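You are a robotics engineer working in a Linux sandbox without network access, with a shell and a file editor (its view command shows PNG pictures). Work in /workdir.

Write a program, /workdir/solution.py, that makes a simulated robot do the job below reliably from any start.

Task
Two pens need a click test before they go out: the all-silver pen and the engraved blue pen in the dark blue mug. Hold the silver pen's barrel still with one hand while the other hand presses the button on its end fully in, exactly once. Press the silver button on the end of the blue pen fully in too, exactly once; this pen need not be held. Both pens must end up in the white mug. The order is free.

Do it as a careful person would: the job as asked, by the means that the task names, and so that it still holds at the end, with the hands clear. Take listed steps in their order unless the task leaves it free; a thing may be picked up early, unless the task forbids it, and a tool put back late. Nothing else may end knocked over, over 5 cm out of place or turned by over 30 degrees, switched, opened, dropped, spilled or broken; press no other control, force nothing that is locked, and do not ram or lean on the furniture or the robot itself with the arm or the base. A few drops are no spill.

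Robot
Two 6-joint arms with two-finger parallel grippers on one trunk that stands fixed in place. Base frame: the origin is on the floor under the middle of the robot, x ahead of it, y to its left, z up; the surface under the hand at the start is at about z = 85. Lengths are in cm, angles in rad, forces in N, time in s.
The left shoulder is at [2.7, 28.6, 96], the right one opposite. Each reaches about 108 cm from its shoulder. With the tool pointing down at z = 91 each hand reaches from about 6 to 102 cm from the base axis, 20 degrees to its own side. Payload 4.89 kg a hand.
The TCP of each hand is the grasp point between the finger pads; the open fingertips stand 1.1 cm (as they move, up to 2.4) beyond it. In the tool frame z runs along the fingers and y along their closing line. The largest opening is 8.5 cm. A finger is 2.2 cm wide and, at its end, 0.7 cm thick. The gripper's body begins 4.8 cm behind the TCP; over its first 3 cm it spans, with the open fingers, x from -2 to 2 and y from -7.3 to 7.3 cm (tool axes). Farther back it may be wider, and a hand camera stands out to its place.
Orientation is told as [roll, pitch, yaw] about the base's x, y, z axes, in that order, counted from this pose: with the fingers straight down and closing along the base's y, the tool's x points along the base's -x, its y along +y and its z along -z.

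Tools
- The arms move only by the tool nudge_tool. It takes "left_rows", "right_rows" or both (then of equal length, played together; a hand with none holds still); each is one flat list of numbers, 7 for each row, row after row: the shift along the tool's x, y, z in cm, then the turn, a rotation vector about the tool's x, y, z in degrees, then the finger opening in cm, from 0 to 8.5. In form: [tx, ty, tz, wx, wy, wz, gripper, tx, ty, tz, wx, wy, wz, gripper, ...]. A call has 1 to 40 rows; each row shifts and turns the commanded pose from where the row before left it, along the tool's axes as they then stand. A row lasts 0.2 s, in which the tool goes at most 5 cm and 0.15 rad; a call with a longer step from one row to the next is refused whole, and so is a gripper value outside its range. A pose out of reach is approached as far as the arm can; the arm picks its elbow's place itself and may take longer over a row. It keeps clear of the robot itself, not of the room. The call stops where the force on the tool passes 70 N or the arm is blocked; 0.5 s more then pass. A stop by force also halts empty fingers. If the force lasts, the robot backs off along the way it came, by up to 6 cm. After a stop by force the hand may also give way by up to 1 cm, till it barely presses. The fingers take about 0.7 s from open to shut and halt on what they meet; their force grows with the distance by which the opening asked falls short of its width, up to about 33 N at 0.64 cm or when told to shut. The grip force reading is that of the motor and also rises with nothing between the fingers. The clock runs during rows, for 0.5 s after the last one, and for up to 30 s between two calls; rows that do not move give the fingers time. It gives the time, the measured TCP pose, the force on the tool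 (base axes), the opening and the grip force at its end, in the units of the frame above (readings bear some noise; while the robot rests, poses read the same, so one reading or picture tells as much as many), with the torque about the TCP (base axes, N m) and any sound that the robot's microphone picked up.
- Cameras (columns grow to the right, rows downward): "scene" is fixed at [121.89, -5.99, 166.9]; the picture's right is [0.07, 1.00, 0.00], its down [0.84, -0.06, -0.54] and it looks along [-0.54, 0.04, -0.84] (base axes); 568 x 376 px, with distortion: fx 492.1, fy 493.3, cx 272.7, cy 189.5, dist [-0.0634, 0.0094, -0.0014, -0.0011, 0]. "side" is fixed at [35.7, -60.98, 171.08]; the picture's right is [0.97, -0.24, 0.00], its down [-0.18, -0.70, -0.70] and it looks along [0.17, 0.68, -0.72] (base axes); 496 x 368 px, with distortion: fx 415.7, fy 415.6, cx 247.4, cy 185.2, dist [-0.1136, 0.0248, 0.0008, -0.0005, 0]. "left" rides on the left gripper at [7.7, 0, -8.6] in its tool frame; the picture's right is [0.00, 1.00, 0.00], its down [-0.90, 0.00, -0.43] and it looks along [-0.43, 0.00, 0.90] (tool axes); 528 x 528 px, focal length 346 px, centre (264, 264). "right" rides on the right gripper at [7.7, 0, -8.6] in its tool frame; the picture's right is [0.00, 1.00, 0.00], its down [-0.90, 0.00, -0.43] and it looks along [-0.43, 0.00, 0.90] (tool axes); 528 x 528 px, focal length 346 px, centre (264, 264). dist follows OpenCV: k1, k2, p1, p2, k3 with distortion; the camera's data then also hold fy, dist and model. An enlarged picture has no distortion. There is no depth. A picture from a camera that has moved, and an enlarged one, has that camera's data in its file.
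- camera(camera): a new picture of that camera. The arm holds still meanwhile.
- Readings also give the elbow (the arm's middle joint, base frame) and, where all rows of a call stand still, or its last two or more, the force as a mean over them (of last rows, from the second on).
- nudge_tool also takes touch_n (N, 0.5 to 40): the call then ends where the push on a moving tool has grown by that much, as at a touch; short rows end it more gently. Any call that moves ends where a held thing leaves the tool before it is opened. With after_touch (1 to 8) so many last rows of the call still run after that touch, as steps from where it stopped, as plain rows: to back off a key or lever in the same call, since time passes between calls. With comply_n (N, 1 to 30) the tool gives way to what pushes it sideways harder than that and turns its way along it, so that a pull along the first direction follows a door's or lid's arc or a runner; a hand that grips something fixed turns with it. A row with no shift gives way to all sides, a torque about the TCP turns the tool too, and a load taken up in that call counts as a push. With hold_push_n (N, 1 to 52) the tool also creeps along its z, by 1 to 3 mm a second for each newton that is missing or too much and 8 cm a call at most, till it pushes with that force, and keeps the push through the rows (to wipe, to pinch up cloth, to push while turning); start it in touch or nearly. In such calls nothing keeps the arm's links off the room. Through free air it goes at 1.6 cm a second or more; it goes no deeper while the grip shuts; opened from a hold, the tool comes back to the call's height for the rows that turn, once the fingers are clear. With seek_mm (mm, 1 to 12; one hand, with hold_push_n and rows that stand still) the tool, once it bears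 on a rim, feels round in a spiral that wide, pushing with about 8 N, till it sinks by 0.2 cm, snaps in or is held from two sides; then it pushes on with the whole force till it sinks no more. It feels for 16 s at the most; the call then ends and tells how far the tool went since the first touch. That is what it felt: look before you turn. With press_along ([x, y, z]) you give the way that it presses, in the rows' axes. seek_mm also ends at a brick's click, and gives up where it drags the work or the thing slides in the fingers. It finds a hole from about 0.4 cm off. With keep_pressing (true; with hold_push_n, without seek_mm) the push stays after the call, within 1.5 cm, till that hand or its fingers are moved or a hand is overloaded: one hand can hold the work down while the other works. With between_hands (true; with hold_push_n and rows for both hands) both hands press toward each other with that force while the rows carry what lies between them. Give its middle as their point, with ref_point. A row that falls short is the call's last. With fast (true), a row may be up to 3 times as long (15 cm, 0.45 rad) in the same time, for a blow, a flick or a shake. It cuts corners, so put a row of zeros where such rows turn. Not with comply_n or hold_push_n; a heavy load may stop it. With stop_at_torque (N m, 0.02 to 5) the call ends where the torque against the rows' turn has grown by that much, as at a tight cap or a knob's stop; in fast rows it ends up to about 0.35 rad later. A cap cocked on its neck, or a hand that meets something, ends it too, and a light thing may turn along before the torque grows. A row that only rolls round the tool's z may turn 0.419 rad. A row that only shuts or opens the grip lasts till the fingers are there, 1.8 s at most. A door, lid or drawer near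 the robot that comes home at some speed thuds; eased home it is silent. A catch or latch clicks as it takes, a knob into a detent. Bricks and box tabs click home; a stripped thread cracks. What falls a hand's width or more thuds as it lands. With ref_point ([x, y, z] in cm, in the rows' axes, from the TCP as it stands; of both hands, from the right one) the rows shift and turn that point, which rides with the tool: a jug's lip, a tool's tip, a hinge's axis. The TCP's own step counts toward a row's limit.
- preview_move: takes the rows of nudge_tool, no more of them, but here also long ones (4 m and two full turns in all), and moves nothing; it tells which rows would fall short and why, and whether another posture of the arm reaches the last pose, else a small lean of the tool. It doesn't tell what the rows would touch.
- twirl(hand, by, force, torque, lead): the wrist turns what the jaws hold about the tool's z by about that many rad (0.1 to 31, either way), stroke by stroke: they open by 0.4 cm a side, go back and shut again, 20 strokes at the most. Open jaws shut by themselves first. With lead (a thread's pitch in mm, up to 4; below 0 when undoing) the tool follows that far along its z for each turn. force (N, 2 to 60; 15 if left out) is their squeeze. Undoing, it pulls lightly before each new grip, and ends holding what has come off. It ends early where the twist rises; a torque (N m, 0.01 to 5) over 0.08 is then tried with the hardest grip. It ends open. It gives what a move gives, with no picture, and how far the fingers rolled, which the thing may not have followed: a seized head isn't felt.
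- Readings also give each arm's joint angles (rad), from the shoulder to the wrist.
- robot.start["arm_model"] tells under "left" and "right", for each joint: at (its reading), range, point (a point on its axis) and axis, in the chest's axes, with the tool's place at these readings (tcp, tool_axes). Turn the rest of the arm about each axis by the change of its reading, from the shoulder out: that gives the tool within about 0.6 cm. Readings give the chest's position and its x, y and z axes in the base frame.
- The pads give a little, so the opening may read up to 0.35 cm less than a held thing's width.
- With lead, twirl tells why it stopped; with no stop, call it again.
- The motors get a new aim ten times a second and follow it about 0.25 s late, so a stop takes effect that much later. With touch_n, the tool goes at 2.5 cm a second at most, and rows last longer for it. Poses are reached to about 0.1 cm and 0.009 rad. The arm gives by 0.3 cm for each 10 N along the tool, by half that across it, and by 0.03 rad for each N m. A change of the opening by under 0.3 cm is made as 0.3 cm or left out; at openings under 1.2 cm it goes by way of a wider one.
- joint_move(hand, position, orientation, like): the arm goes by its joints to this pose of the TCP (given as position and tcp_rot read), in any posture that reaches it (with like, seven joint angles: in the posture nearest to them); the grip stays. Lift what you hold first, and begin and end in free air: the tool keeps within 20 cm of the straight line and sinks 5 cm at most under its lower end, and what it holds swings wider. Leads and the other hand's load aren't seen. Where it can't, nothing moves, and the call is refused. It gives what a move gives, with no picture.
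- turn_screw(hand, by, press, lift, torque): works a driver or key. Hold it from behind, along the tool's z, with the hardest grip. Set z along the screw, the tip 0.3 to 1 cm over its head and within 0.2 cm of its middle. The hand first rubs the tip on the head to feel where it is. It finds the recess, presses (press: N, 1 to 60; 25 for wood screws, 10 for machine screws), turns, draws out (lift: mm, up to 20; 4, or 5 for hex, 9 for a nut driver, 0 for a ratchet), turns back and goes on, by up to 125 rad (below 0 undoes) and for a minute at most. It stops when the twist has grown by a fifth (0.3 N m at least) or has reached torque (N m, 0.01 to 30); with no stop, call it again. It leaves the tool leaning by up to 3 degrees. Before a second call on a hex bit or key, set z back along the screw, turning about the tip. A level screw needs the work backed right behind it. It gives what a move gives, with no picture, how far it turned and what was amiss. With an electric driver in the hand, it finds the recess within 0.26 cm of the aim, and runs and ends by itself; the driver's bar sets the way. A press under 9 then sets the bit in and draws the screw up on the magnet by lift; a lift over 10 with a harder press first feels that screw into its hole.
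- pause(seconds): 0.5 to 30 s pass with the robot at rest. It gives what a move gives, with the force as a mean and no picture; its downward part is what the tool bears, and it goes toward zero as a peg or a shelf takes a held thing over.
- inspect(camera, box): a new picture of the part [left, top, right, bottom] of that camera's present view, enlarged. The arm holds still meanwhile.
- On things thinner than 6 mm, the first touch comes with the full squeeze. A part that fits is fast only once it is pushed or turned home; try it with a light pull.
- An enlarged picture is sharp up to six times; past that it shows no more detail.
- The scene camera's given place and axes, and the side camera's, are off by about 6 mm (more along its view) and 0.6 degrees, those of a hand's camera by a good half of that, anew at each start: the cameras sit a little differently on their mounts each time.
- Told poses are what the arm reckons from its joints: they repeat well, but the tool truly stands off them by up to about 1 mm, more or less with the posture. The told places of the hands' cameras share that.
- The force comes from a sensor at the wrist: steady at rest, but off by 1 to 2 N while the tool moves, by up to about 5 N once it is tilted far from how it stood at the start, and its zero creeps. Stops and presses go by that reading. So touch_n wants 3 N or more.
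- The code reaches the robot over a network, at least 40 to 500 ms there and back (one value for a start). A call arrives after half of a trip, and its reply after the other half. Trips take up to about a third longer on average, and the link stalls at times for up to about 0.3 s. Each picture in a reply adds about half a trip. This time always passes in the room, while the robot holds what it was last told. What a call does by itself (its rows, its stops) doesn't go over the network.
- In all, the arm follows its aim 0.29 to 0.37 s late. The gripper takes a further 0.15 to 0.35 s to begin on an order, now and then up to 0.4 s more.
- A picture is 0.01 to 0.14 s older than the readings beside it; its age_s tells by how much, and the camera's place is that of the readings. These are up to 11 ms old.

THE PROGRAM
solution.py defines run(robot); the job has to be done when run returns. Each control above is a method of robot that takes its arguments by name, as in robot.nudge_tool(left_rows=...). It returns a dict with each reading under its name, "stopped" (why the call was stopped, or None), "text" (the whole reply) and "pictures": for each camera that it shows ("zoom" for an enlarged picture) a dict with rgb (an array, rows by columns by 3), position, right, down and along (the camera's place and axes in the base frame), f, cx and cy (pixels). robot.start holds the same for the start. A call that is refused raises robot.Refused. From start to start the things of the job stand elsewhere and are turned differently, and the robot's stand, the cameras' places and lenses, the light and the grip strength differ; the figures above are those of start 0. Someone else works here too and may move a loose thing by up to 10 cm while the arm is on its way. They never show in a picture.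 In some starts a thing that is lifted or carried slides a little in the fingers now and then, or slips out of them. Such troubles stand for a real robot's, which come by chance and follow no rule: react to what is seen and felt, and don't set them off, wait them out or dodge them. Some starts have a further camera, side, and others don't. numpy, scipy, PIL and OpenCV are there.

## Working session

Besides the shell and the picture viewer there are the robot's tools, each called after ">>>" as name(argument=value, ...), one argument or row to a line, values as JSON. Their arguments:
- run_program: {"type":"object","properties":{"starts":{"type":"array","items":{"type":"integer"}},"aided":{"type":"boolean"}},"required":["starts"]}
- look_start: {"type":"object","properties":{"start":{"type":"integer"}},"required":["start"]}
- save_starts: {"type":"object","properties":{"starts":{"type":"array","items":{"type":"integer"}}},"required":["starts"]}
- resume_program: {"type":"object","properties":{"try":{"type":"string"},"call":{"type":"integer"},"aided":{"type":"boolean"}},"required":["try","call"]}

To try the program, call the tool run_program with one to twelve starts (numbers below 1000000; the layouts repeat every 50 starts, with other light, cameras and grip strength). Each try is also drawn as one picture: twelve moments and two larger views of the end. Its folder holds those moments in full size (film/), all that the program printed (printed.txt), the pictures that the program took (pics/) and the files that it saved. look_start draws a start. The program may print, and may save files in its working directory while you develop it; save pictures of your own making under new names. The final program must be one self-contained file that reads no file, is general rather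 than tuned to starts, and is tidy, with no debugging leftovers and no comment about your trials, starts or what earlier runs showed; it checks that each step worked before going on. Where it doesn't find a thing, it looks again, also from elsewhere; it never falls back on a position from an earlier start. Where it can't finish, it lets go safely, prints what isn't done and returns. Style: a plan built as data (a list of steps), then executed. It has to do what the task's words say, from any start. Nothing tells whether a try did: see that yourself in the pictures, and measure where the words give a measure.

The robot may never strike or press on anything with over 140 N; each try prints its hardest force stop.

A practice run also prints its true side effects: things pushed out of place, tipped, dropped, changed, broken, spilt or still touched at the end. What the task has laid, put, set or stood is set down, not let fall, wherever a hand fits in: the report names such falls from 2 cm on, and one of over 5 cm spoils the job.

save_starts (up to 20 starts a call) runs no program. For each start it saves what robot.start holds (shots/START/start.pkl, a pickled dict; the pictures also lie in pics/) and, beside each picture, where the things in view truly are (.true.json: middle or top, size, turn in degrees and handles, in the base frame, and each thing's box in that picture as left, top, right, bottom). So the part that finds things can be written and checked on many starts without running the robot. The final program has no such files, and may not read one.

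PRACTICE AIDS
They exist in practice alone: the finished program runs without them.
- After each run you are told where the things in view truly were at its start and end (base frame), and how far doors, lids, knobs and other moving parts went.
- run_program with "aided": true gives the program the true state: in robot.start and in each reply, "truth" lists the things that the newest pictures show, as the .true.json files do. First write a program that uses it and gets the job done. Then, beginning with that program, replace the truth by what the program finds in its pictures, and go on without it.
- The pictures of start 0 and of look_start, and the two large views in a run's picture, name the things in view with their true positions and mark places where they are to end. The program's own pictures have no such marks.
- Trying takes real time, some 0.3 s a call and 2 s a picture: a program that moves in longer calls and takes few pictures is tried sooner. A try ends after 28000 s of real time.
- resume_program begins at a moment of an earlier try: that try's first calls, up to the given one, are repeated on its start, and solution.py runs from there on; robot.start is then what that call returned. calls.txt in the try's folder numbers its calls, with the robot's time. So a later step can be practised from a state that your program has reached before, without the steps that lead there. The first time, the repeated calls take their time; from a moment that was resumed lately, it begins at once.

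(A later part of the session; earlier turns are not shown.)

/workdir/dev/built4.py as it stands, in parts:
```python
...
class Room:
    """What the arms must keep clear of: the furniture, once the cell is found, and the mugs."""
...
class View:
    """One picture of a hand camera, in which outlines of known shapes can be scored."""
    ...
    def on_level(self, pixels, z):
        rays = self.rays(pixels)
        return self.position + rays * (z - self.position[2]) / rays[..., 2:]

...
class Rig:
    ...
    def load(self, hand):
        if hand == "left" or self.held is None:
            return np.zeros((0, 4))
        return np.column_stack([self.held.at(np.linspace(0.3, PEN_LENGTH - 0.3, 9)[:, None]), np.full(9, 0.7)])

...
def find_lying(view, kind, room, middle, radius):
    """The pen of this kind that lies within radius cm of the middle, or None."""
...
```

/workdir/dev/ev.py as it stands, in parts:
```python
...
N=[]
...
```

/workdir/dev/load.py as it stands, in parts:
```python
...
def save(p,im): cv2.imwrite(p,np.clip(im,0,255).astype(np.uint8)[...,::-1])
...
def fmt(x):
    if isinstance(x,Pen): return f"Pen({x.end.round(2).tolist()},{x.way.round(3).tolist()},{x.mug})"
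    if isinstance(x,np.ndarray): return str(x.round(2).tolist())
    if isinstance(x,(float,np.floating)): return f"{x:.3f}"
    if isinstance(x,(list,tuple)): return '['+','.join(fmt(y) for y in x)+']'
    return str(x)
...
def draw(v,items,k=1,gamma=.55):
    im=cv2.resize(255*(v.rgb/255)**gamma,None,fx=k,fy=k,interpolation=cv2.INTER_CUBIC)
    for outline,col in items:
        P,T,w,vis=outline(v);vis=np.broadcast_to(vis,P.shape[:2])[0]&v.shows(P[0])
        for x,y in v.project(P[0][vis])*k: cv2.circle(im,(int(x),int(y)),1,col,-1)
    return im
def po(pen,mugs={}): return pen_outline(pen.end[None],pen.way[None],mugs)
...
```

>>> run_program(
  starts=[4251,5001,5051,5101,5151,5000,5019,5012,5008,5009,5010,5011],
)

```text
start 4251: the program ran to its end; ended at 420 s after 156 calls; force stops 0; side effects: none; picture: runs/027_start4251/film.png
truly, at the start (base frame, cm): blank ballpoint pen middle [73.7, -8.2, 85.7], turned 90.0 degrees; pen button middle [66.8, -8.1, 85.5], slid to -0.0 (shut 0.0, open 0.5); mug middle [31.5, 4.7, 89.7], turned 124.0 degrees; pen button middle [87.1, 6.5, 97.0], slid to -0.0 (shut 0.0, open 0.5); engraved ballpoint pen middle [85.1, 9.3, 91.1], turned 31.0 degrees; narrow hinged door middle [52.9, -44.9, 132.1], turned to 125.0 degrees (shut 0.0, open 127.0); side hatch middle [84.9, 24.3, 133.6], slid to 28.9 (shut 0.0, open 28.9)
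truly, at the end (base frame, cm): blank ballpoint pen middle [32.5, 2.2, 91.2], turned 177.0 degrees; pen button middle [28.6, 1.2, 96.7], slid to -0.0 (shut 0.0, open 0.5); mug middle [31.5, 4.7, 89.7], turned 124.0 degrees; pen button middle [33.7, 7.4, 96.6], slid to -0.0 (shut 0.0, open 0.5); engraved ballpoint pen middle [32.4, 3.5, 91.1], turned 92.0 degrees; narrow hinged door middle [52.9, -44.9, 132.1], turned to 125.0 degrees (shut 0.0, open 127.0)
truly, parts that move: pen button slides from 0 (shut) to 5 (open) mm: -0 at the start, -0 to 5 on the way, -0 at the end; narrow hinged door turns from 0 (shut) to 127 (open) degrees: 125 at the start, 125 to 125 on the way, 125 at the end; side hatch slides from 0 (shut) to 289 (open) mm: 289 at the start, 289 to 289 on the way, 289 at the end; start button slides from 0 (shut) to 5 (open) mm: -0 at the start, -0 to -0 on the way, -0 at the end
Both pens stand in the white mug; 2 clicks were heard.

start 5001: the program ran to its end; ended at 396 s after 157 calls; force stops 0; side effects: none; picture: runs/027_start5001/film.png
truly, at the start (base frame, cm): blank ballpoint pen middle [73.7, -8.2, 85.7], turned 90.0 degrees; mug middle [31.5, 4.7, 89.7], turned 124.0 degrees; engraved ballpoint pen middle [85.1, 9.3, 91.1], turned 31.0 degrees; narrow hinged door middle [52.9, -44.9, 132.1], turned to 125.0 degrees (shut 0.0, open 127.0); side hatch middle [84.9, 24.3, 133.6], slid to 28.9 (shut 0.0, open 28.9)
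truly, at the end (base frame, cm): blank ballpoint pen middle [32.1, 2.1, 91.2], turned 157.0 degrees; pen button middle [28.2, 2.4, 96.8], slid to -0.0 (shut 0.0, open 0.5); mug middle [31.5, 4.7, 89.7], turned 124.0 degrees; pen button middle [34.7, 7.0, 96.6], slid to -0.0 (shut 0.0, open 0.5); engraved ballpoint pen middle [32.7, 3.6, 90.9], turned 168.0 degrees; narrow hinged door middle [52.9, -44.9, 132.1], turned to 125.0 degrees (shut 0.0, open 127.0)
truly, parts that move: narrow hinged door turns from 0 (shut) to 127 (open) degrees: 125 at the start, 125 to 125 on the way, 125 at the end; side hatch slides from 0 (shut) to 289 (open) mm: 289 at the start, 289 to 289 on the way, 289 at the end; pen button slides from 0 (shut) to 5 (open) mm: -0 at the start, -0 to 5 on the way, -0 at the end
Both pens stand in the white mug; 2 clicks were heard.

start 5051: the program ran to its end; ended at 404 s after 154 calls; force stops 0; side effects: none; picture: runs/027_start5051/film.png
truly, at the start (base frame, cm): blank ballpoint pen middle [73.7, -8.1, 85.7], turned 90.0 degrees; mug middle [31.5, 4.7, 89.7], turned 124.0 degrees; pen button middle [87.1, 6.6, 97.0], slid to -0.0 (shut 0.0, open 0.5); engraved ballpoint pen middle [85.1, 9.3, 91.1], turned 31.0 degrees; narrow hinged door middle [52.9, -44.9, 132.1], turned to 125.0 degrees (shut 0.0, open 127.0); side hatch middle [84.9, 24.3, 133.6], slid to 28.9 (shut 0.0, open 28.9)
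truly, at the end (base frame, cm): blank ballpoint pen middle [32.3, 2.4, 91.0], turned -50.0 degrees; pen button middle [29.1, 0.4, 96.7], slid to -0.0 (shut 0.0, open 0.5); mug middle [31.5, 4.7, 89.7], turned 124.0 degrees; pen button middle [33.5, 7.5, 96.6], slid to -0.0 (shut 0.0, open 0.5); engraved ballpoint pen middle [32.4, 3.5, 91.1], turned 95.0 degrees; narrow hinged door middle [52.9, -44.9, 132.1], turned to 125.0 degrees (shut 0.0, open 127.0)
truly, parts that move: pen button slides from 0 (shut) to 5 (open) mm: -0 at the start, -0 to 5 on the way, -0 at the end; narrow hinged door turns from 0 (shut) to 127 (open) degrees: 125 at the start, 125 to 125 on the way, 125 at the end; side hatch slides from 0 (shut) to 289 (open) mm: 289 at the start, 289 to 289 on the way, 289 at the end; start button slides from 0 (shut) to 5 (open) mm: -0 at the start, -0 to -0 on the way, -0 at the end
Both pens stand in the white mug; 2 clicks were heard.

start 5101: the program ran to its end; ended at 421 s after 162 calls; force stops 0; side effects: none; picture: runs/027_start5101/film.png
truly, at the start (base frame, cm): blank ballpoint pen middle [73.7, -8.2, 85.7], turned 90.0 degrees; pen button middle [66.8, -8.1, 85.5], slid to -0.0 (shut 0.0, open 0.5); mug middle [31.5, 4.7, 89.7], turned 124.0 degrees; pen button middle [87.1, 6.5, 97.0], slid to -0.0 (shut 0.0, open 0.5); engraved ballpoint pen middle [85.1, 9.3, 91.1], turned 31.0 degrees; narrow hinged door middle [52.9, -44.9, 132.1], turned to 125.0 degrees (shut 0.0, open 127.0); side hatch middle [84.9, 24.3, 133.6], slid to 28.9 (shut 0.0, open 28.9); blank ballpoint pen middle [59.9, 40.4, 86.2], turned 90.0 degrees; blank ballpoint pen middle [59.9, 43.5, 86.2], turned -90.0 degrees; aluminium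 name plate middle [73.5, 34.5, 85.1], turned -2.0 degrees; pen tray middle [60.5, 45.0, 85.5], turned -90.0 degrees; blank ballpoint pen middle [59.9, 46.4, 86.2], turned 90.0 degrees; mug middle [83.1, 9.9, 90.2], turned -89.0 degrees
truly, at the end (base frame, cm): blank ballpoint pen middle [32.5, 3.7, 91.1], turned -161.0 degrees; pen button middle [28.9, 5.7, 96.6], slid to -0.0 (shut 0.0, open 0.5); mug middle [31.5, 4.7, 89.7], turned 124.0 degrees; pen button middle [33.8, 7.4, 98.0], slid to -0.0 (shut 0.0, open 0.5); engraved ballpoint pen middle [33.1, 4.8, 91.7], turned 92.0 degrees; narrow hinged door middle [52.9, -44.9, 132.1], turned to 125.0 degrees (shut 0.0, open 127.0)
truly, parts that move: pen button slides from 0 (shut) to 5 (open) mm: -0 at the start, -0 to 5 on the way, -0 at the end; narrow hinged door turns from 0 (shut) to 127 (open) degrees: 125 at the start, 125 to 125 on the way, 125 at the end; side hatch slides from 0 (shut) to 289 (open) mm: 289 at the start, 289 to 289 on the way, 289 at the end; start button slides from 0 (shut) to 5 (open) mm: -0 at the start, -0 to -0 on the way, -0 at the end
Both pens stand in the white mug; 2 clicks were heard.

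start 5151: the program ran to its end; ended at 402 s after 157 calls; force stops 0; side effects: none; picture: runs/027_start5151/film.png
truly, at the start (base frame, cm): blank ballpoint pen middle [73.7, -8.1, 85.7], turned 90.0 degrees; pen button middle [66.8, -8.1, 85.5], slid to -0.0 (shut 0.0, open 0.5); mug middle [31.5, 4.7, 89.7], turned 124.0 degrees; pen button middle [87.1, 6.6, 97.0], slid to -0.0 (shut 0.0, open 0.5); engraved ballpoint pen middle [85.1, 9.3, 91.1], turned 31.0 degrees; narrow hinged door middle [52.9, -44.9, 132.1], turned to 125.0 degrees (shut 0.0, open 127.0); side hatch middle [84.9, 24.3, 133.6], slid to 28.9 (shut 0.0, open 28.9); blank ballpoint pen middle [59.9, 40.4, 86.2], turned 90.0 degrees
truly, at the end (base frame, cm): blank ballpoint pen middle [31.8, 4.1, 91.2], turned 130.0 degrees; pen button middle [33.5, 7.5, 96.9], slid to -0.0 (shut 0.0, open 0.5); mug middle [31.5, 4.7, 89.7], turned 124.0 degrees; pen button middle [34.4, 7.1, 96.6], slid to -0.0 (shut 0.0, open 0.5); engraved ballpoint pen middle [33.0, 3.3, 91.1], turned 98.0 degrees; narrow hinged door middle [52.9, -44.9, 132.1], turned to 125.0 degrees (shut 0.0, open 127.0)
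truly, parts that move: pen button slides from 0 (shut) to 5 (open) mm: -0 at the start, -0 to 5 on the way, -0 at the end; narrow hinged door turns from 0 (shut) to 127 (open) degrees: 125 at the start, 125 to 125 on the way, 125 at the end; side hatch slides from 0 (shut) to 289 (open) mm: 289 at the start, 289 to 289 on the way, 289 at the end; start button slides from 0 (shut) to 5 (open) mm: -0 at the start, -0 to -0 on the way, -0 at the end
Both pens stand in the white mug; 2 clicks were heard.

start 5000: the program ran to its end; ended at 363 s after 150 calls; force stops 0; side effects: none; picture: runs/027_start5000/film.png
truly, at the start (base frame, cm): blank ballpoint pen middle [83.7, -13.2, 85.7], turned 90.0 degrees; pen button middle [76.8, -13.1, 85.5], slid to -0.0 (shut 0.0, open 0.5); mug middle [42.2, 0.6, 89.7], turned -175.0 degrees; pen button middle [97.1, 1.5, 97.0], slid to -0.0 (shut 0.0, open 0.5); engraved ballpoint pen middle [95.1, 4.3, 91.1], turned 31.0 degrees; narrow hinged door middle [62.9, -49.9, 132.1], turned to 125.0 degrees (shut 0.0, open 127.0); blank ballpoint pen middle [69.9, 35.4, 86.2], turned 90.0 degrees; blank ballpoint pen middle [69.9, 38.5, 86.2], turned -90.0 degrees; pen tray middle [70.5, 40.0, 85.5], turned -90.0 degrees; blank ballpoint pen middle [69.9, 41.4, 86.2], turned 90.0 degrees; emergency stop middle [89.3, 40.5, 102.7], slid to 0.0 (shut 0.0, open 0.8)
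truly, at the end (base frame, cm): blank ballpoint pen middle [43.6, 2.2, 91.3], turned 35.0 degrees; pen button middle [46.9, 4.1, 97.0], slid to -0.0 (shut 0.0, open 0.5); mug middle [42.2, 0.6, 89.7], turned -175.0 degrees; pen button middle [47.4, 3.3, 96.7], slid to -0.0 (shut 0.0, open 0.5); engraved ballpoint pen middle [44.6, 0.8, 91.0], turned 151.0 degrees; narrow hinged door middle [62.9, -49.9, 132.1], turned to 125.0 degrees (shut 0.0, open 127.0)
truly, parts that move: pen button slides from 0 (shut) to 5 (open) mm: -0 at the start, -0 to 5 on the way, -0 at the end; narrow hinged door turns from 0 (shut) to 127 (open) degrees: 125 at the start, 125 to 125 on the way, 125 at the end; emergency stop slides from 0 (shut) to 8 (open) mm: 0 at the start, 0 to 0 on the way, 0 at the end; side hatch slides from 0 (shut) to 289 (open) mm: 289 at the start, 289 to 289 on the way, 289 at the end; start button slides from 0 (shut) to 5 (open) mm: -0 at the start, -0 to -0 on the way, -0 at the end
Both pens stand in the white mug; 2 clicks were heard.

start 5019: the program ran to its end; ended at 836 s after 286 calls; force stops 0; side effects: none; picture: runs/027_start5019/film.png
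truly, at the start (base frame, cm): blank ballpoint pen middle [73.7, -8.2, 85.7], turned 90.0 degrees; pen button middle [66.8, -8.1, 85.5], slid to -0.0 (shut 0.0, open 0.5); mug middle [39.2, -19.2, 89.7], turned -156.0 degrees; engraved ballpoint pen middle [85.1, 9.3, 91.1], turned 31.0 degrees; narrow hinged door middle [52.9, -44.9, 132.1], turned to 125.0 degrees (shut 0.0, open 127.0); blank ballpoint pen middle [59.9, 40.4, 86.2], turned 90.0 degrees; blank ballpoint pen middle [59.9, 43.5, 86.2], turned -90.0 degrees; side hatch middle [84.9, 24.3, 133.6], slid to 28.9 (shut 0.0, open 28.9)
truly, at the end (base frame, cm): blank ballpoint pen middle [41.2, -18.7, 91.5], turned 112.0 degrees; pen button middle [39.0, -16.1, 97.4], slid to -0.0 (shut 0.0, open 0.5); mug middle [39.2, -19.2, 89.7], turned -156.0 degrees; pen button middle [41.7, -14.2, 96.7], slid to -0.0 (shut 0.0, open 0.5); engraved ballpoint pen middle [40.1, -17.9, 91.1], turned 36.0 degrees; narrow hinged door middle [52.9, -44.9, 132.1], turned to 125.0 degrees (shut 0.0, open 127.0)
truly, parts that move: pen button slides from 0 (shut) to 5 (open) mm: -0 at the start, -0 to 5 on the way, -0 at the end; narrow hinged door turns from 0 (shut) to 127 (open) degrees: 125 at the start, 125 to 125 on the way, 125 at the end; side hatch slides from 0 (shut) to 289 (open) mm: 289 at the start, 289 to 289 on the way, 289 at the end; start button slides from 0 (shut) to 5 (open) mm: -0 at the start, -0 to -0 on the way, -0 at the end; reset button slides from 0 (shut) to 5 (open) mm: -0 at the start, -0 to -0 on the way, -0 at the end; pen case lid turns from 0 (shut) to 100 (open) degrees: -0 at the start, -0 to -0 on the way, -0 at the end
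Could not put the silver pen in the white mug this time: the silver pen is not to be seen in the white mug
Could not put the silver pen in the white mug this time: the silver pen is not to be seen
Could not put the silver pen in the white mug this time: no clear pose for the right arm
Could not put the silver pen in the white mug this time: no clear pose for the right arm
Could not put the silver pen in the white mug this time: no clear pose for the right arm
Could not put the silver pen in the white mug this time: no clear pose for the right arm
Not done: put the silver pen in the white mug; see that both pens stand in the white mug

start 5012: the program ran to its end; ended at 390 s after 151 calls; force stops 0; side effects: none; picture: runs/027_start5012/film.png
truly, at the start (base frame, cm): blank ballpoint pen middle [83.7, -18.2, 85.7], turned 90.0 degrees; pen button middle [76.8, -18.1, 85.5], slid to -0.0 (shut 0.0, open 0.5); mug middle [40.2, -9.9, 89.7], turned -110.0 degrees; pen button middle [97.1, -3.5, 97.0], slid to -0.0 (shut 0.0, open 0.5); engraved ballpoint pen middle [95.1, -0.7, 91.1], turned 31.0 degrees; narrow hinged door middle [62.9, -54.9, 132.1], turned to 125.0 degrees (shut 0.0, open 127.0); blank ballpoint pen middle [69.9, 30.4, 86.2], turned 90.0 degrees; blank ballpoint pen middle [69.9, 33.5, 86.2], turned -90.0 degrees; pen tray middle [70.5, 35.0, 85.5], turned -90.0 degrees; blank ballpoint pen middle [69.9, 36.4, 86.2], turned 90.0 degrees
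truly, at the end (base frame, cm): blank ballpoint pen middle [40.3, -7.4, 91.2], turned 76.0 degrees; pen button middle [42.8, -4.3, 96.7], slid to -0.0 (shut 0.0, open 0.5); mug middle [40.2, -9.9, 89.7], turned -110.0 degrees; pen button middle [43.6, -4.9, 96.6], slid to -0.0 (shut 0.0, open 0.5); engraved ballpoint pen middle [41.6, -8.2, 91.0], turned 156.0 degrees; narrow hinged door middle [62.9, -54.9, 132.1], turned to 125.0 degrees (shut 0.0, open 127.0)
truly, parts that move: pen button slides from 0 (shut) to 5 (open) mm: -0 at the start, -0 to 5 on the way, -0 at the end; narrow hinged door turns from 0 (shut) to 127 (open) degrees: 125 at the start, 125 to 125 on the way, 125 at the end; side hatch slides from 0 (shut) to 289 (open) mm: 289 at the start, 289 to 289 on the way, 289 at the end; start button slides from 0 (shut) to 5 (open) mm: -0 at the start, -0 to -0 on the way, -0 at the end
Both pens stand in the white mug; 2 clicks were heard.

start 5008: the program ran to its end; ended at 396 s after 155 calls; force stops 0; side effects: none; picture: runs/027_start5008/film.png
truly, at the start (base frame, cm): blank ballpoint pen middle [83.7, -13.1, 85.7], turned 90.0 degrees; mug middle [52.0, -9.1, 89.7], turned -103.0 degrees; pen button middle [97.1, 1.6, 97.0], slid to -0.0 (shut 0.0, open 0.5); engraved ballpoint pen middle [95.1, 4.3, 91.1], turned 31.0 degrees; blank ballpoint pen middle [69.9, 35.4, 86.2], turned 90.0 degrees; blank ballpoint pen middle [69.9, 38.6, 86.2], turned -90.0 degrees; narrow hinged door middle [62.9, -49.9, 132.1], turned to 125.0 degrees (shut 0.0, open 127.0); pen tray middle [70.5, 40.0, 85.5], turned -90.0 degrees; blank ballpoint pen middle [69.9, 41.4, 86.2], turned 90.0 degrees; emergency stop middle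 [89.3, 40.6, 102.7], slid to 0.0 (shut 0.0, open 0.8); aluminium name plate middle [83.5, 29.5, 85.1], turned -2.0 degrees; side hatch middle [94.9, 19.3, 133.6], slid to 28.9 (shut 0.0, open 28.9)
truly, at the end (base frame, cm): blank ballpoint pen middle [52.1, -6.6, 91.1], turned 110.0 degrees; pen button middle [54.7, -3.7, 96.7], slid to -0.0 (shut 0.0, open 0.5); mug middle [52.0, -9.1, 89.7], turned -103.0 degrees; pen button middle [55.5, -4.3, 96.6], slid to -0.0 (shut 0.0, open 0.5); engraved ballpoint pen middle [52.9, -7.5, 91.1], turned 71.0 degrees; narrow hinged door middle [62.9, -49.9, 132.1], turned to 125.0 degrees (shut 0.0, open 127.0)
truly, parts that move: pen button slides from 0 (shut) to 5 (open) mm: -0 at the start, -0 to 5 on the way, -0 at the end; narrow hinged door turns from 0 (shut) to 127 (open) degrees: 125 at the start, 125 to 125 on the way, 125 at the end; emergency stop slides from 0 (shut) to 8 (open) mm: 0 at the start, 0 to 0 on the way, 0 at the end; side hatch slides from 0 (shut) to 289 (open) mm: 289 at the start, 289 to 289 on the way, 289 at the end; start button slides from 0 (shut) to 5 (open) mm: -0 at the start, -0 to -0 on the way, -0 at the end
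Both pens stand in the white mug; 2 clicks were heard.

start 5009: the program ran to its end; ended at 413 s after 158 calls; force stops 0; side effects: none; picture: runs/027_start5009/film.png
truly, at the start (base frame, cm): blank ballpoint pen middle [88.7, -23.1, 85.7], turned 90.0 degrees; mug middle [50.7, -33.9, 89.7], turned 119.0 degrees; engraved ballpoint pen middle [100.1, -5.7, 91.1], turned 31.0 degrees; narrow hinged door middle [67.9, -59.9, 132.1], turned to 125.0 degrees (shut 0.0, open 127.0)
truly, at the end (base frame, cm): blank ballpoint pen middle [52.6, -36.0, 91.1], turned -33.0 degrees; pen button middle [55.6, -33.6, 96.8], slid to -0.0 (shut 0.0, open 0.5); mug middle [50.7, -33.9, 89.7], turned 119.0 degrees; pen button middle [55.0, -32.7, 96.6], slid to -0.0 (shut 0.0, open 0.5); engraved ballpoint pen middle [51.9, -35.0, 90.9], turned 142.0 degrees
truly, parts that move: narrow hinged door turns from 0 (shut) to 127 (open) degrees: 125 at the start, 125 to 125 on the way, 125 at the end; side hatch slides from 0 (shut) to 289 (open) mm: 289 at the start, 289 to 289 on the way, 289 at the end; pen button slides from 0 (shut) to 5 (open) mm: -0 at the start, -0 to 5 on the way, -0 at the end; start button slides from 0 (shut) to 5 (open) mm: -0 at the start, -0 to -0 on the way, -0 at the end
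Both pens stand in the white mug; 2 clicks were heard.

start 5010: the program ran to its end; ended at 402 s after 154 calls; force stops 0; side effects: none; picture: runs/027_start5010/film.png
truly, at the start (base frame, cm): blank ballpoint pen middle [88.7, -23.1, 85.7], turned 90.0 degrees; mug middle [63.1, -28.0, 89.7], turned 86.0 degrees; engraved ballpoint pen middle [100.1, -5.7, 91.1], turned 31.0 degrees; narrow hinged door middle [67.9, -59.9, 132.1], turned to 125.0 degrees (shut 0.0, open 127.0)
truly, at the end (base frame, cm): blank ballpoint pen middle [62.9, -28.3, 91.3], turned 21.0 degrees; pen button middle [66.5, -27.2, 97.0], slid to -0.0 (shut 0.0, open 0.5); mug middle [63.1, -28.0, 89.7], turned 86.0 degrees; pen button middle [66.9, -27.9, 96.6], slid to -0.0 (shut 0.0, open 0.5); engraved ballpoint pen middle [63.6, -29.9, 90.9], turned 129.0 degrees
truly, parts that move: narrow hinged door turns from 0 (shut) to 127 (open) degrees: 125 at the start, 125 to 125 on the way, 125 at the end; side hatch slides from 0 (shut) to 289 (open) mm: 289 at the start, 289 to 289 on the way, 289 at the end; pen button slides from 0 (shut) to 5 (open) mm: -0 at the start, -0 to 5 on the way, -0 at the end; start button slides from 0 (shut) to 5 (open) mm: -0 at the start, -0 to -0 on the way, -0 at the end
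Both pens stand in the white mug; 2 clicks were heard.

start 5011: the program ran to its end; ended at 378 s after 151 calls; force stops 0; side effects: none; picture: runs/027_start5011/film.png
truly, at the start (base frame, cm): blank ballpoint pen middle [83.7, -18.2, 85.7], turned 90.0 degrees; pen button middle [76.8, -18.1, 85.5], slid to -0.0 (shut 0.0, open 0.5); mug middle [41.9, -20.3, 89.7], turned -97.0 degrees; pen button middle [97.1, -3.5, 97.0], slid to -0.0 (shut 0.0, open 0.5); engraved ballpoint pen middle [95.1, -0.7, 91.1], turned 31.0 degrees; narrow hinged door middle [62.9, -54.9, 132.1], turned to 125.0 degrees (shut 0.0, open 127.0); blank ballpoint pen middle [69.9, 30.4, 86.2], turned 90.0 degrees; blank ballpoint pen middle [69.9, 33.5, 86.2], turned -90.0 degrees; pen tray middle [70.5, 35.0, 85.5], turned -90.0 degrees; blank ballpoint pen middle [69.9, 36.4, 86.2], turned 90.0 degrees; emergency stop middle [89.3, 35.5, 102.7], slid to 0.0 (shut 0.0, open 0.8); side hatch middle [94.9, 14.3, 133.6], slid to 28.9 (shut 0.0, open 28.9)
truly, at the end (base frame, cm): blank ballpoint pen middle [41.7, -17.8, 91.1], turned 106.0 degrees; pen button middle [43.9, -14.5, 96.8], slid to -0.0 (shut 0.0, open 0.5); mug middle [41.9, -20.3, 89.7], turned -97.0 degrees; pen button middle [44.7, -15.5, 96.8], slid to -0.0 (shut 0.0, open 0.5); engraved ballpoint pen middle [42.6, -18.4, 91.0], turned -159.0 degrees; narrow hinged door middle [62.9, -54.9, 132.1], turned to 125.0 degrees (shut 0.0, open 127.0)
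truly, parts that move: pen button slides from 0 (shut) to 5 (open) mm: -0 at the start, -0 to 5 on the way, -0 at the end; narrow hinged door turns from 0 (shut) to 127 (open) degrees: 125 at the start, 125 to 125 on the way, 125 at the end; emergency stop slides from 0 (shut) to 8 (open) mm: 0 at the start, 0 to 0 on the way, 0 at the end; side hatch slides from 0 (shut) to 289 (open) mm: 289 at the start, 289 to 289 on the way, 289 at the end; start button slides from 0 (shut) to 5 (open) mm: -0 at the start, -0 to -0 on the way, -0 at the end
Both pens stand in the white mug; 2 clicks were heard.
```

```bash
cd /workdir/runs/027_start5019; sed -n '138,290p' calls.txt | awk '{printf "%s:%s ", $1, substr($4,1,3)}'; echo; cd pics; ls | grep "png" | tr '\n' ' ' | cut -c400-; python - <<'E'
import cv2,glob,numpy as np
fs=[f for f in sorted(glob.glob('*zoom.png')) if int(f[:3])>175][:12]
ims=[]
for f in fs:
    im=cv2.resize((255*(cv2.imread(f)/255)**.7).astype(np.uint8),(350,350),interpolation=cv2.INTER_AREA);cv2.putText(im,f[:3],(5,20),0,.7,(0,255,255),2);ims.append(im)
cv2.imwrite('/workdir/v/f.png',np.vstack([np.hstack(ims[i:i+4]) for i in (0,4,8)]))
E
```

```text
138:nud 139:nud 140:nud 141:nud 142:nud 143:cam 144:nud 145:nud 146:nud 147:nud 148:nud 149:nud 150:nud 151:nud 152:cam 153:ins 154:nud 155:cam 156:ins 157:nud 158:cam 159:ins 160:nud 161:cam 162:ins 163:nud 164:nud 165:nud 166:cam 167:ins 168:nud 169:cam 170:ins 171:nud 172:cam 173:ins 174:nud 175:cam 176:ins 177:nud 178:cam 179:nud 180:cam 181:nud 182:cam 183:nud 184:cam 185:nud 186:nud 187:cam 188:nud 189:nud 190:nud 191:cam 192:nud 193:nud 194:nud 195:cam 196:nud 197:nud 198:nud 199:cam 200:nud 201:nud 202:cam 203:ins 204:nud 205:nud 206:cam 207:ins 208:nud 209:cam 210:ins 211:nud 212:cam 213:ins 214:nud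 215:cam 216:nud 217:nud 218:nud 219:cam 220:nud 221:nud 222:cam 223:ins 224:nud 225:cam 226:ins 227:nud 228:nud 229:cam 230:ins 231:nud 232:cam 233:ins 234:nud 235:cam 236:nud 237:cam 238:nud 239:cam 240:nud 241:cam 242:nud 243:nud 244:cam 245:nud 246:nud 247:nud 248:cam 249:nud 250:nud 251:nud 252:cam 253:nud 254:nud 255:cam 256:nud 257:nud 258:cam 259:ins 260:nud 261:nud 262:cam 263:ins 264:nud 265:cam 266:ins 267:nud 268:cam 269:ins 270:nud 271:cam 272:nud 273:nud 274:nud 275:cam 276:nud 277:nud 278:nud 279:cam 280:nud 281:nud 282:nud 283:cam 284:nud 285:nud 286:nud 
67_zoom.png 168_zoom.png 169_left.png 176_left.png 187_left.png 188_zoom.png 190_left.png 191_zoom.png 193_left.png 194_zoom.png 197_left.png 198_zoom.png 203_right.png 204_zoom.png 206_right.png 207_zoom.png 209_right.png 210_zoom.png 213_right.png 214_zoom.png 216_right.png 218_right.png 221_right.png 223_right.png 227_right.png 231_left.png 236_right.png 240_right.png 244_right.png 245_zoom.png 248_right.png 249_zoom.png 251_right.png 252_zoom.png 255_right.png 256_zoom.png 258_right.png 262_left.png 265_right.png 266_zoom.png 269_right.png 270_zoom.png 273_right.png 274_zoom.png 276_right.png 277_zoom.png 279_right.png 282_right.png 284_right.png 286_right.png 290_right.png 294_left.png 298_right.png 302_right.png 305_right.png 306_zoom.png 309_right.png 310_zoom.png 313_right.png 314_zoom.png 316_right.png 317_zoom.png 319_right.png 323_right.png 327_right.png 332_right.png 
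```

View /workdir/v/f.png

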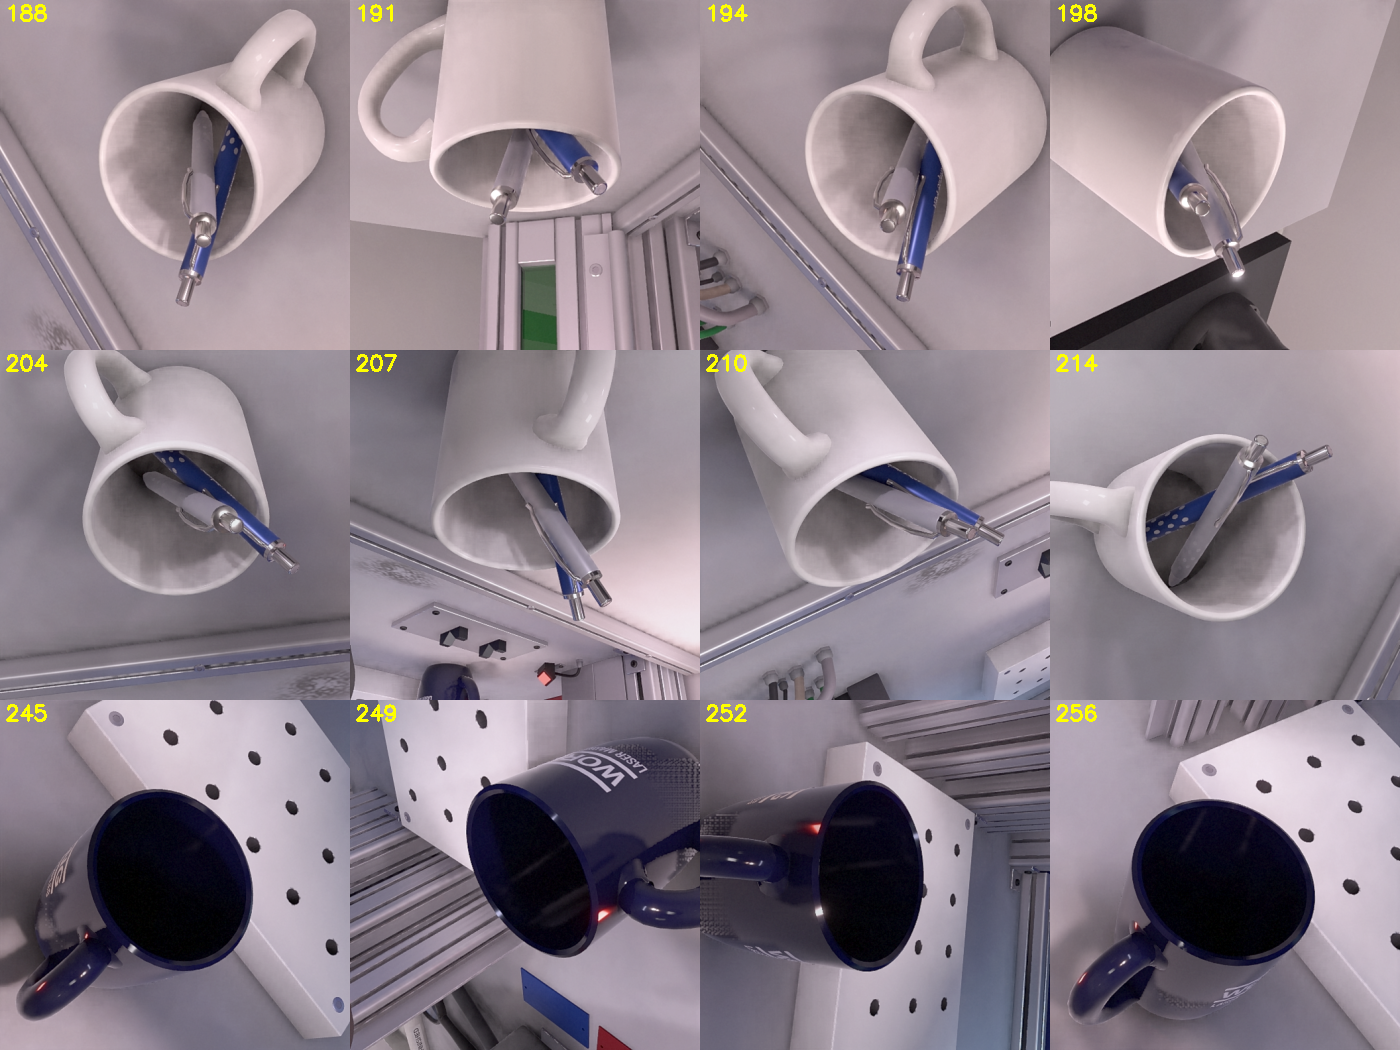

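```bash
cd /workdir/dev; cat ../runs/027_start5019/pics/332_right.json | head -c 900; echo; cat > t25.py <<'E'
exec(open('ev.py').read())
def jv(run,name):
    d=json.load(open(f'/workdir/runs/{run}/pics/{name}.json'));d['rgb']=cv2.imread(f'/workdir/runs/{run}/pics/{name}.png')[...,::-1]
    d.update(f=d.get('f',d.get('fx')))
    return View(d,np.array(d['position'],float))
if __name__=='__main__':
    room=Room();room.origin=np.array([74.6,18.6,85]);room.mugs=dict(white=np.array([40.6,-18.6,85]),blue=np.array([85,10,85.]))
    ims=[]
    for n in ('316_right','319_right','323_right','327_right','332_right','279_right'):
        v=jv('027_start5019',n);mid=v.on_level(v.centre,85);N.clear()
        p=find_lying(v,'silver',room,mid,17);print(n,fmt(mid),fmt(p),[fmt(x) for x in N if x[0]!='kind'][:0])
        ims.append(cv2.resize(draw(v,[(po(p),(255,0,0))] if p else []),(440,440)))
    save('/workdir/v/f.png',np.vstack([np.hstack(ims[:3]),np.hstack(ims[3:])]))
E
python t25.py
```

```text
{"position": [70.61, 12.69, 110.05], "right": [0.9579, 0.0037, 0.2871], "down": [0.1535, -0.8514, -0.5015], "along": [0.2425, 0.5245, -0.8161], "f": 345.5, "cx": 264.0, "cy": 264.0, "age_s": 0.022}
316_right [91.45, 13.21, 85.0] None []
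319_right [82.88, 8.73, 85.0] Pen([84.25, 6.62, 85.5],[0.984, 0.176, 0.0],None) []
323_right [90.85, 8.01, 85.0] Pen([87.83, 19.45, 85.5],[-0.868, -0.496, 0.0],None) []
327_right [82.42, 15.84, 85.0] Pen([74.23, 22.12, 85.5],[0.49, 0.872, 0.0],None) []
332_right [78.05, 28.79, 85.0] Pen([80.94, 34.78, 85.5],[-0.424, -0.906, 0.0],None) []
279_right [42.0, -19.01, 85.0] None []
```

View /workdir/v/f.png

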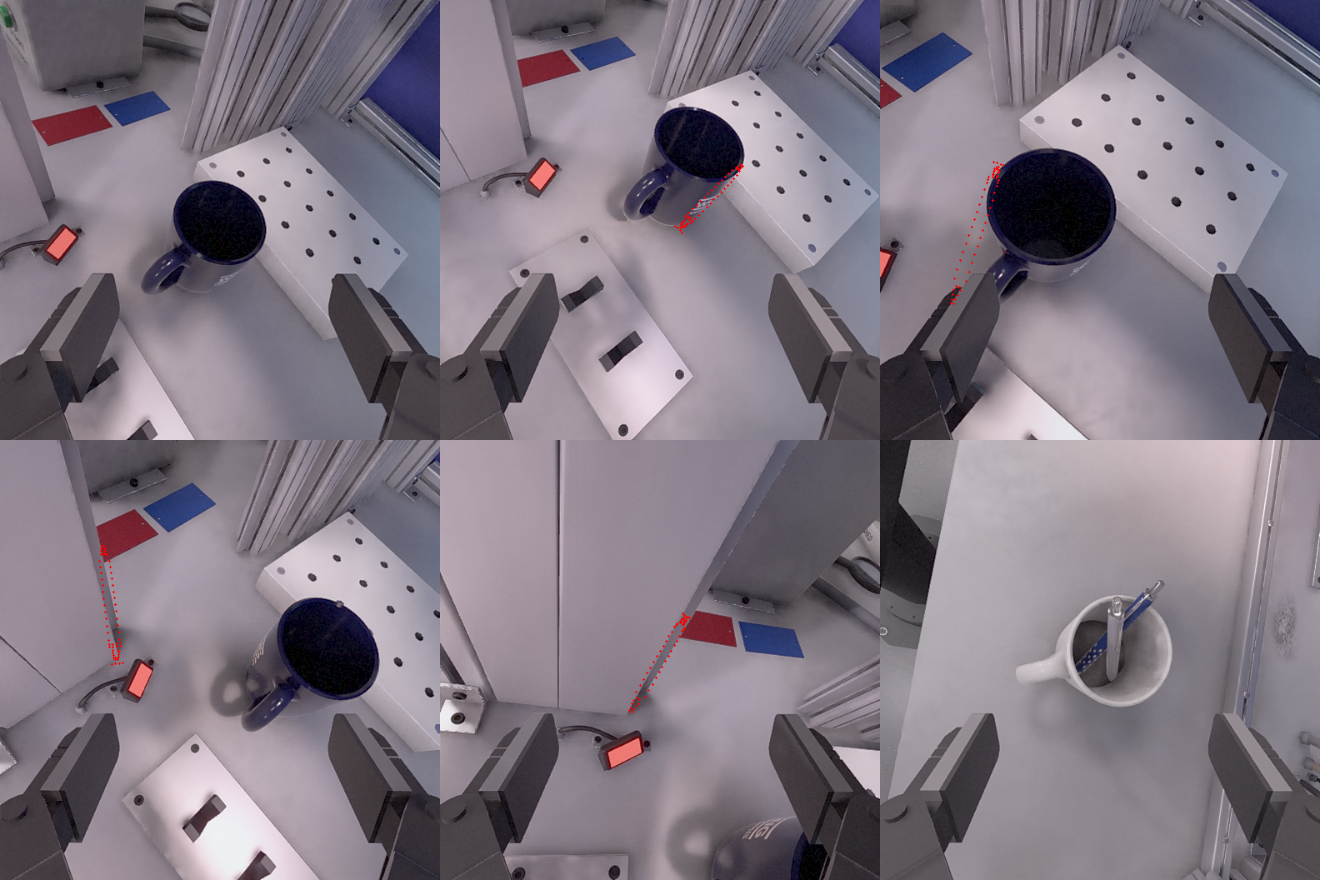

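```bash
cd /workdir/dev && ls; wc -l p*.py; cat build.py
```

```text
__pycache__
aid.py
build.py
built1.py
built2.py
built3.py
built4.py
dbg.py
drv.py
ev.py
faults.json
faults.py
geo.py
kin.py
load.py
m1.py
m2.py
m3.py
m4.py
m5.py
m6.py
m7.py
m8.py
many.py
mock.py
mont.py
o1.txt
o2.txt
p0_head.py
p1_kin.py
p2_room.py
p3_view.py
p4_rig.py
p5_find.py
p6_job.py
sol_dev.py
t1.py
t10.py
t11.py
t12.py
t13.py
t14.py
t15.py
t16.py
t17.py
t18.py
t19.py
t2.py
t20.py
t21.py
t22.py
t23.py
t24.py
t25.py
t3.py
t4.py
t5.py
t6.py
t7.py
t8.py
t9.py
   18 p0_head.py
  140 p1_kin.py
  158 p2_room.py
  161 p3_view.py
  236 p4_rig.py
  323 p5_find.py
  551 p6_job.py
 1587 total
import glob,re,subprocess
out=[]
for f in sorted(glob.glob('/workdir/dev/p[0-9]*_*.py')):
    L=[l for l in open(f).read().strip('\n').split('\n') if not re.search(r'\b(NOTE|LOG|TRUTH)\(',l)]
    out.append('\n'.join(L))
s='\n\n\n'.join(out)+'\n'
open('/workdir/solution.py','w').write(s)
compile(s,'solution.py','exec')
for i,l in enumerate(s.split('\n'),1):
    if len(l)>120 or l!=l.rstrip(): print(i,len(l),l)
print(len(s.split('\n')),'lines')
```

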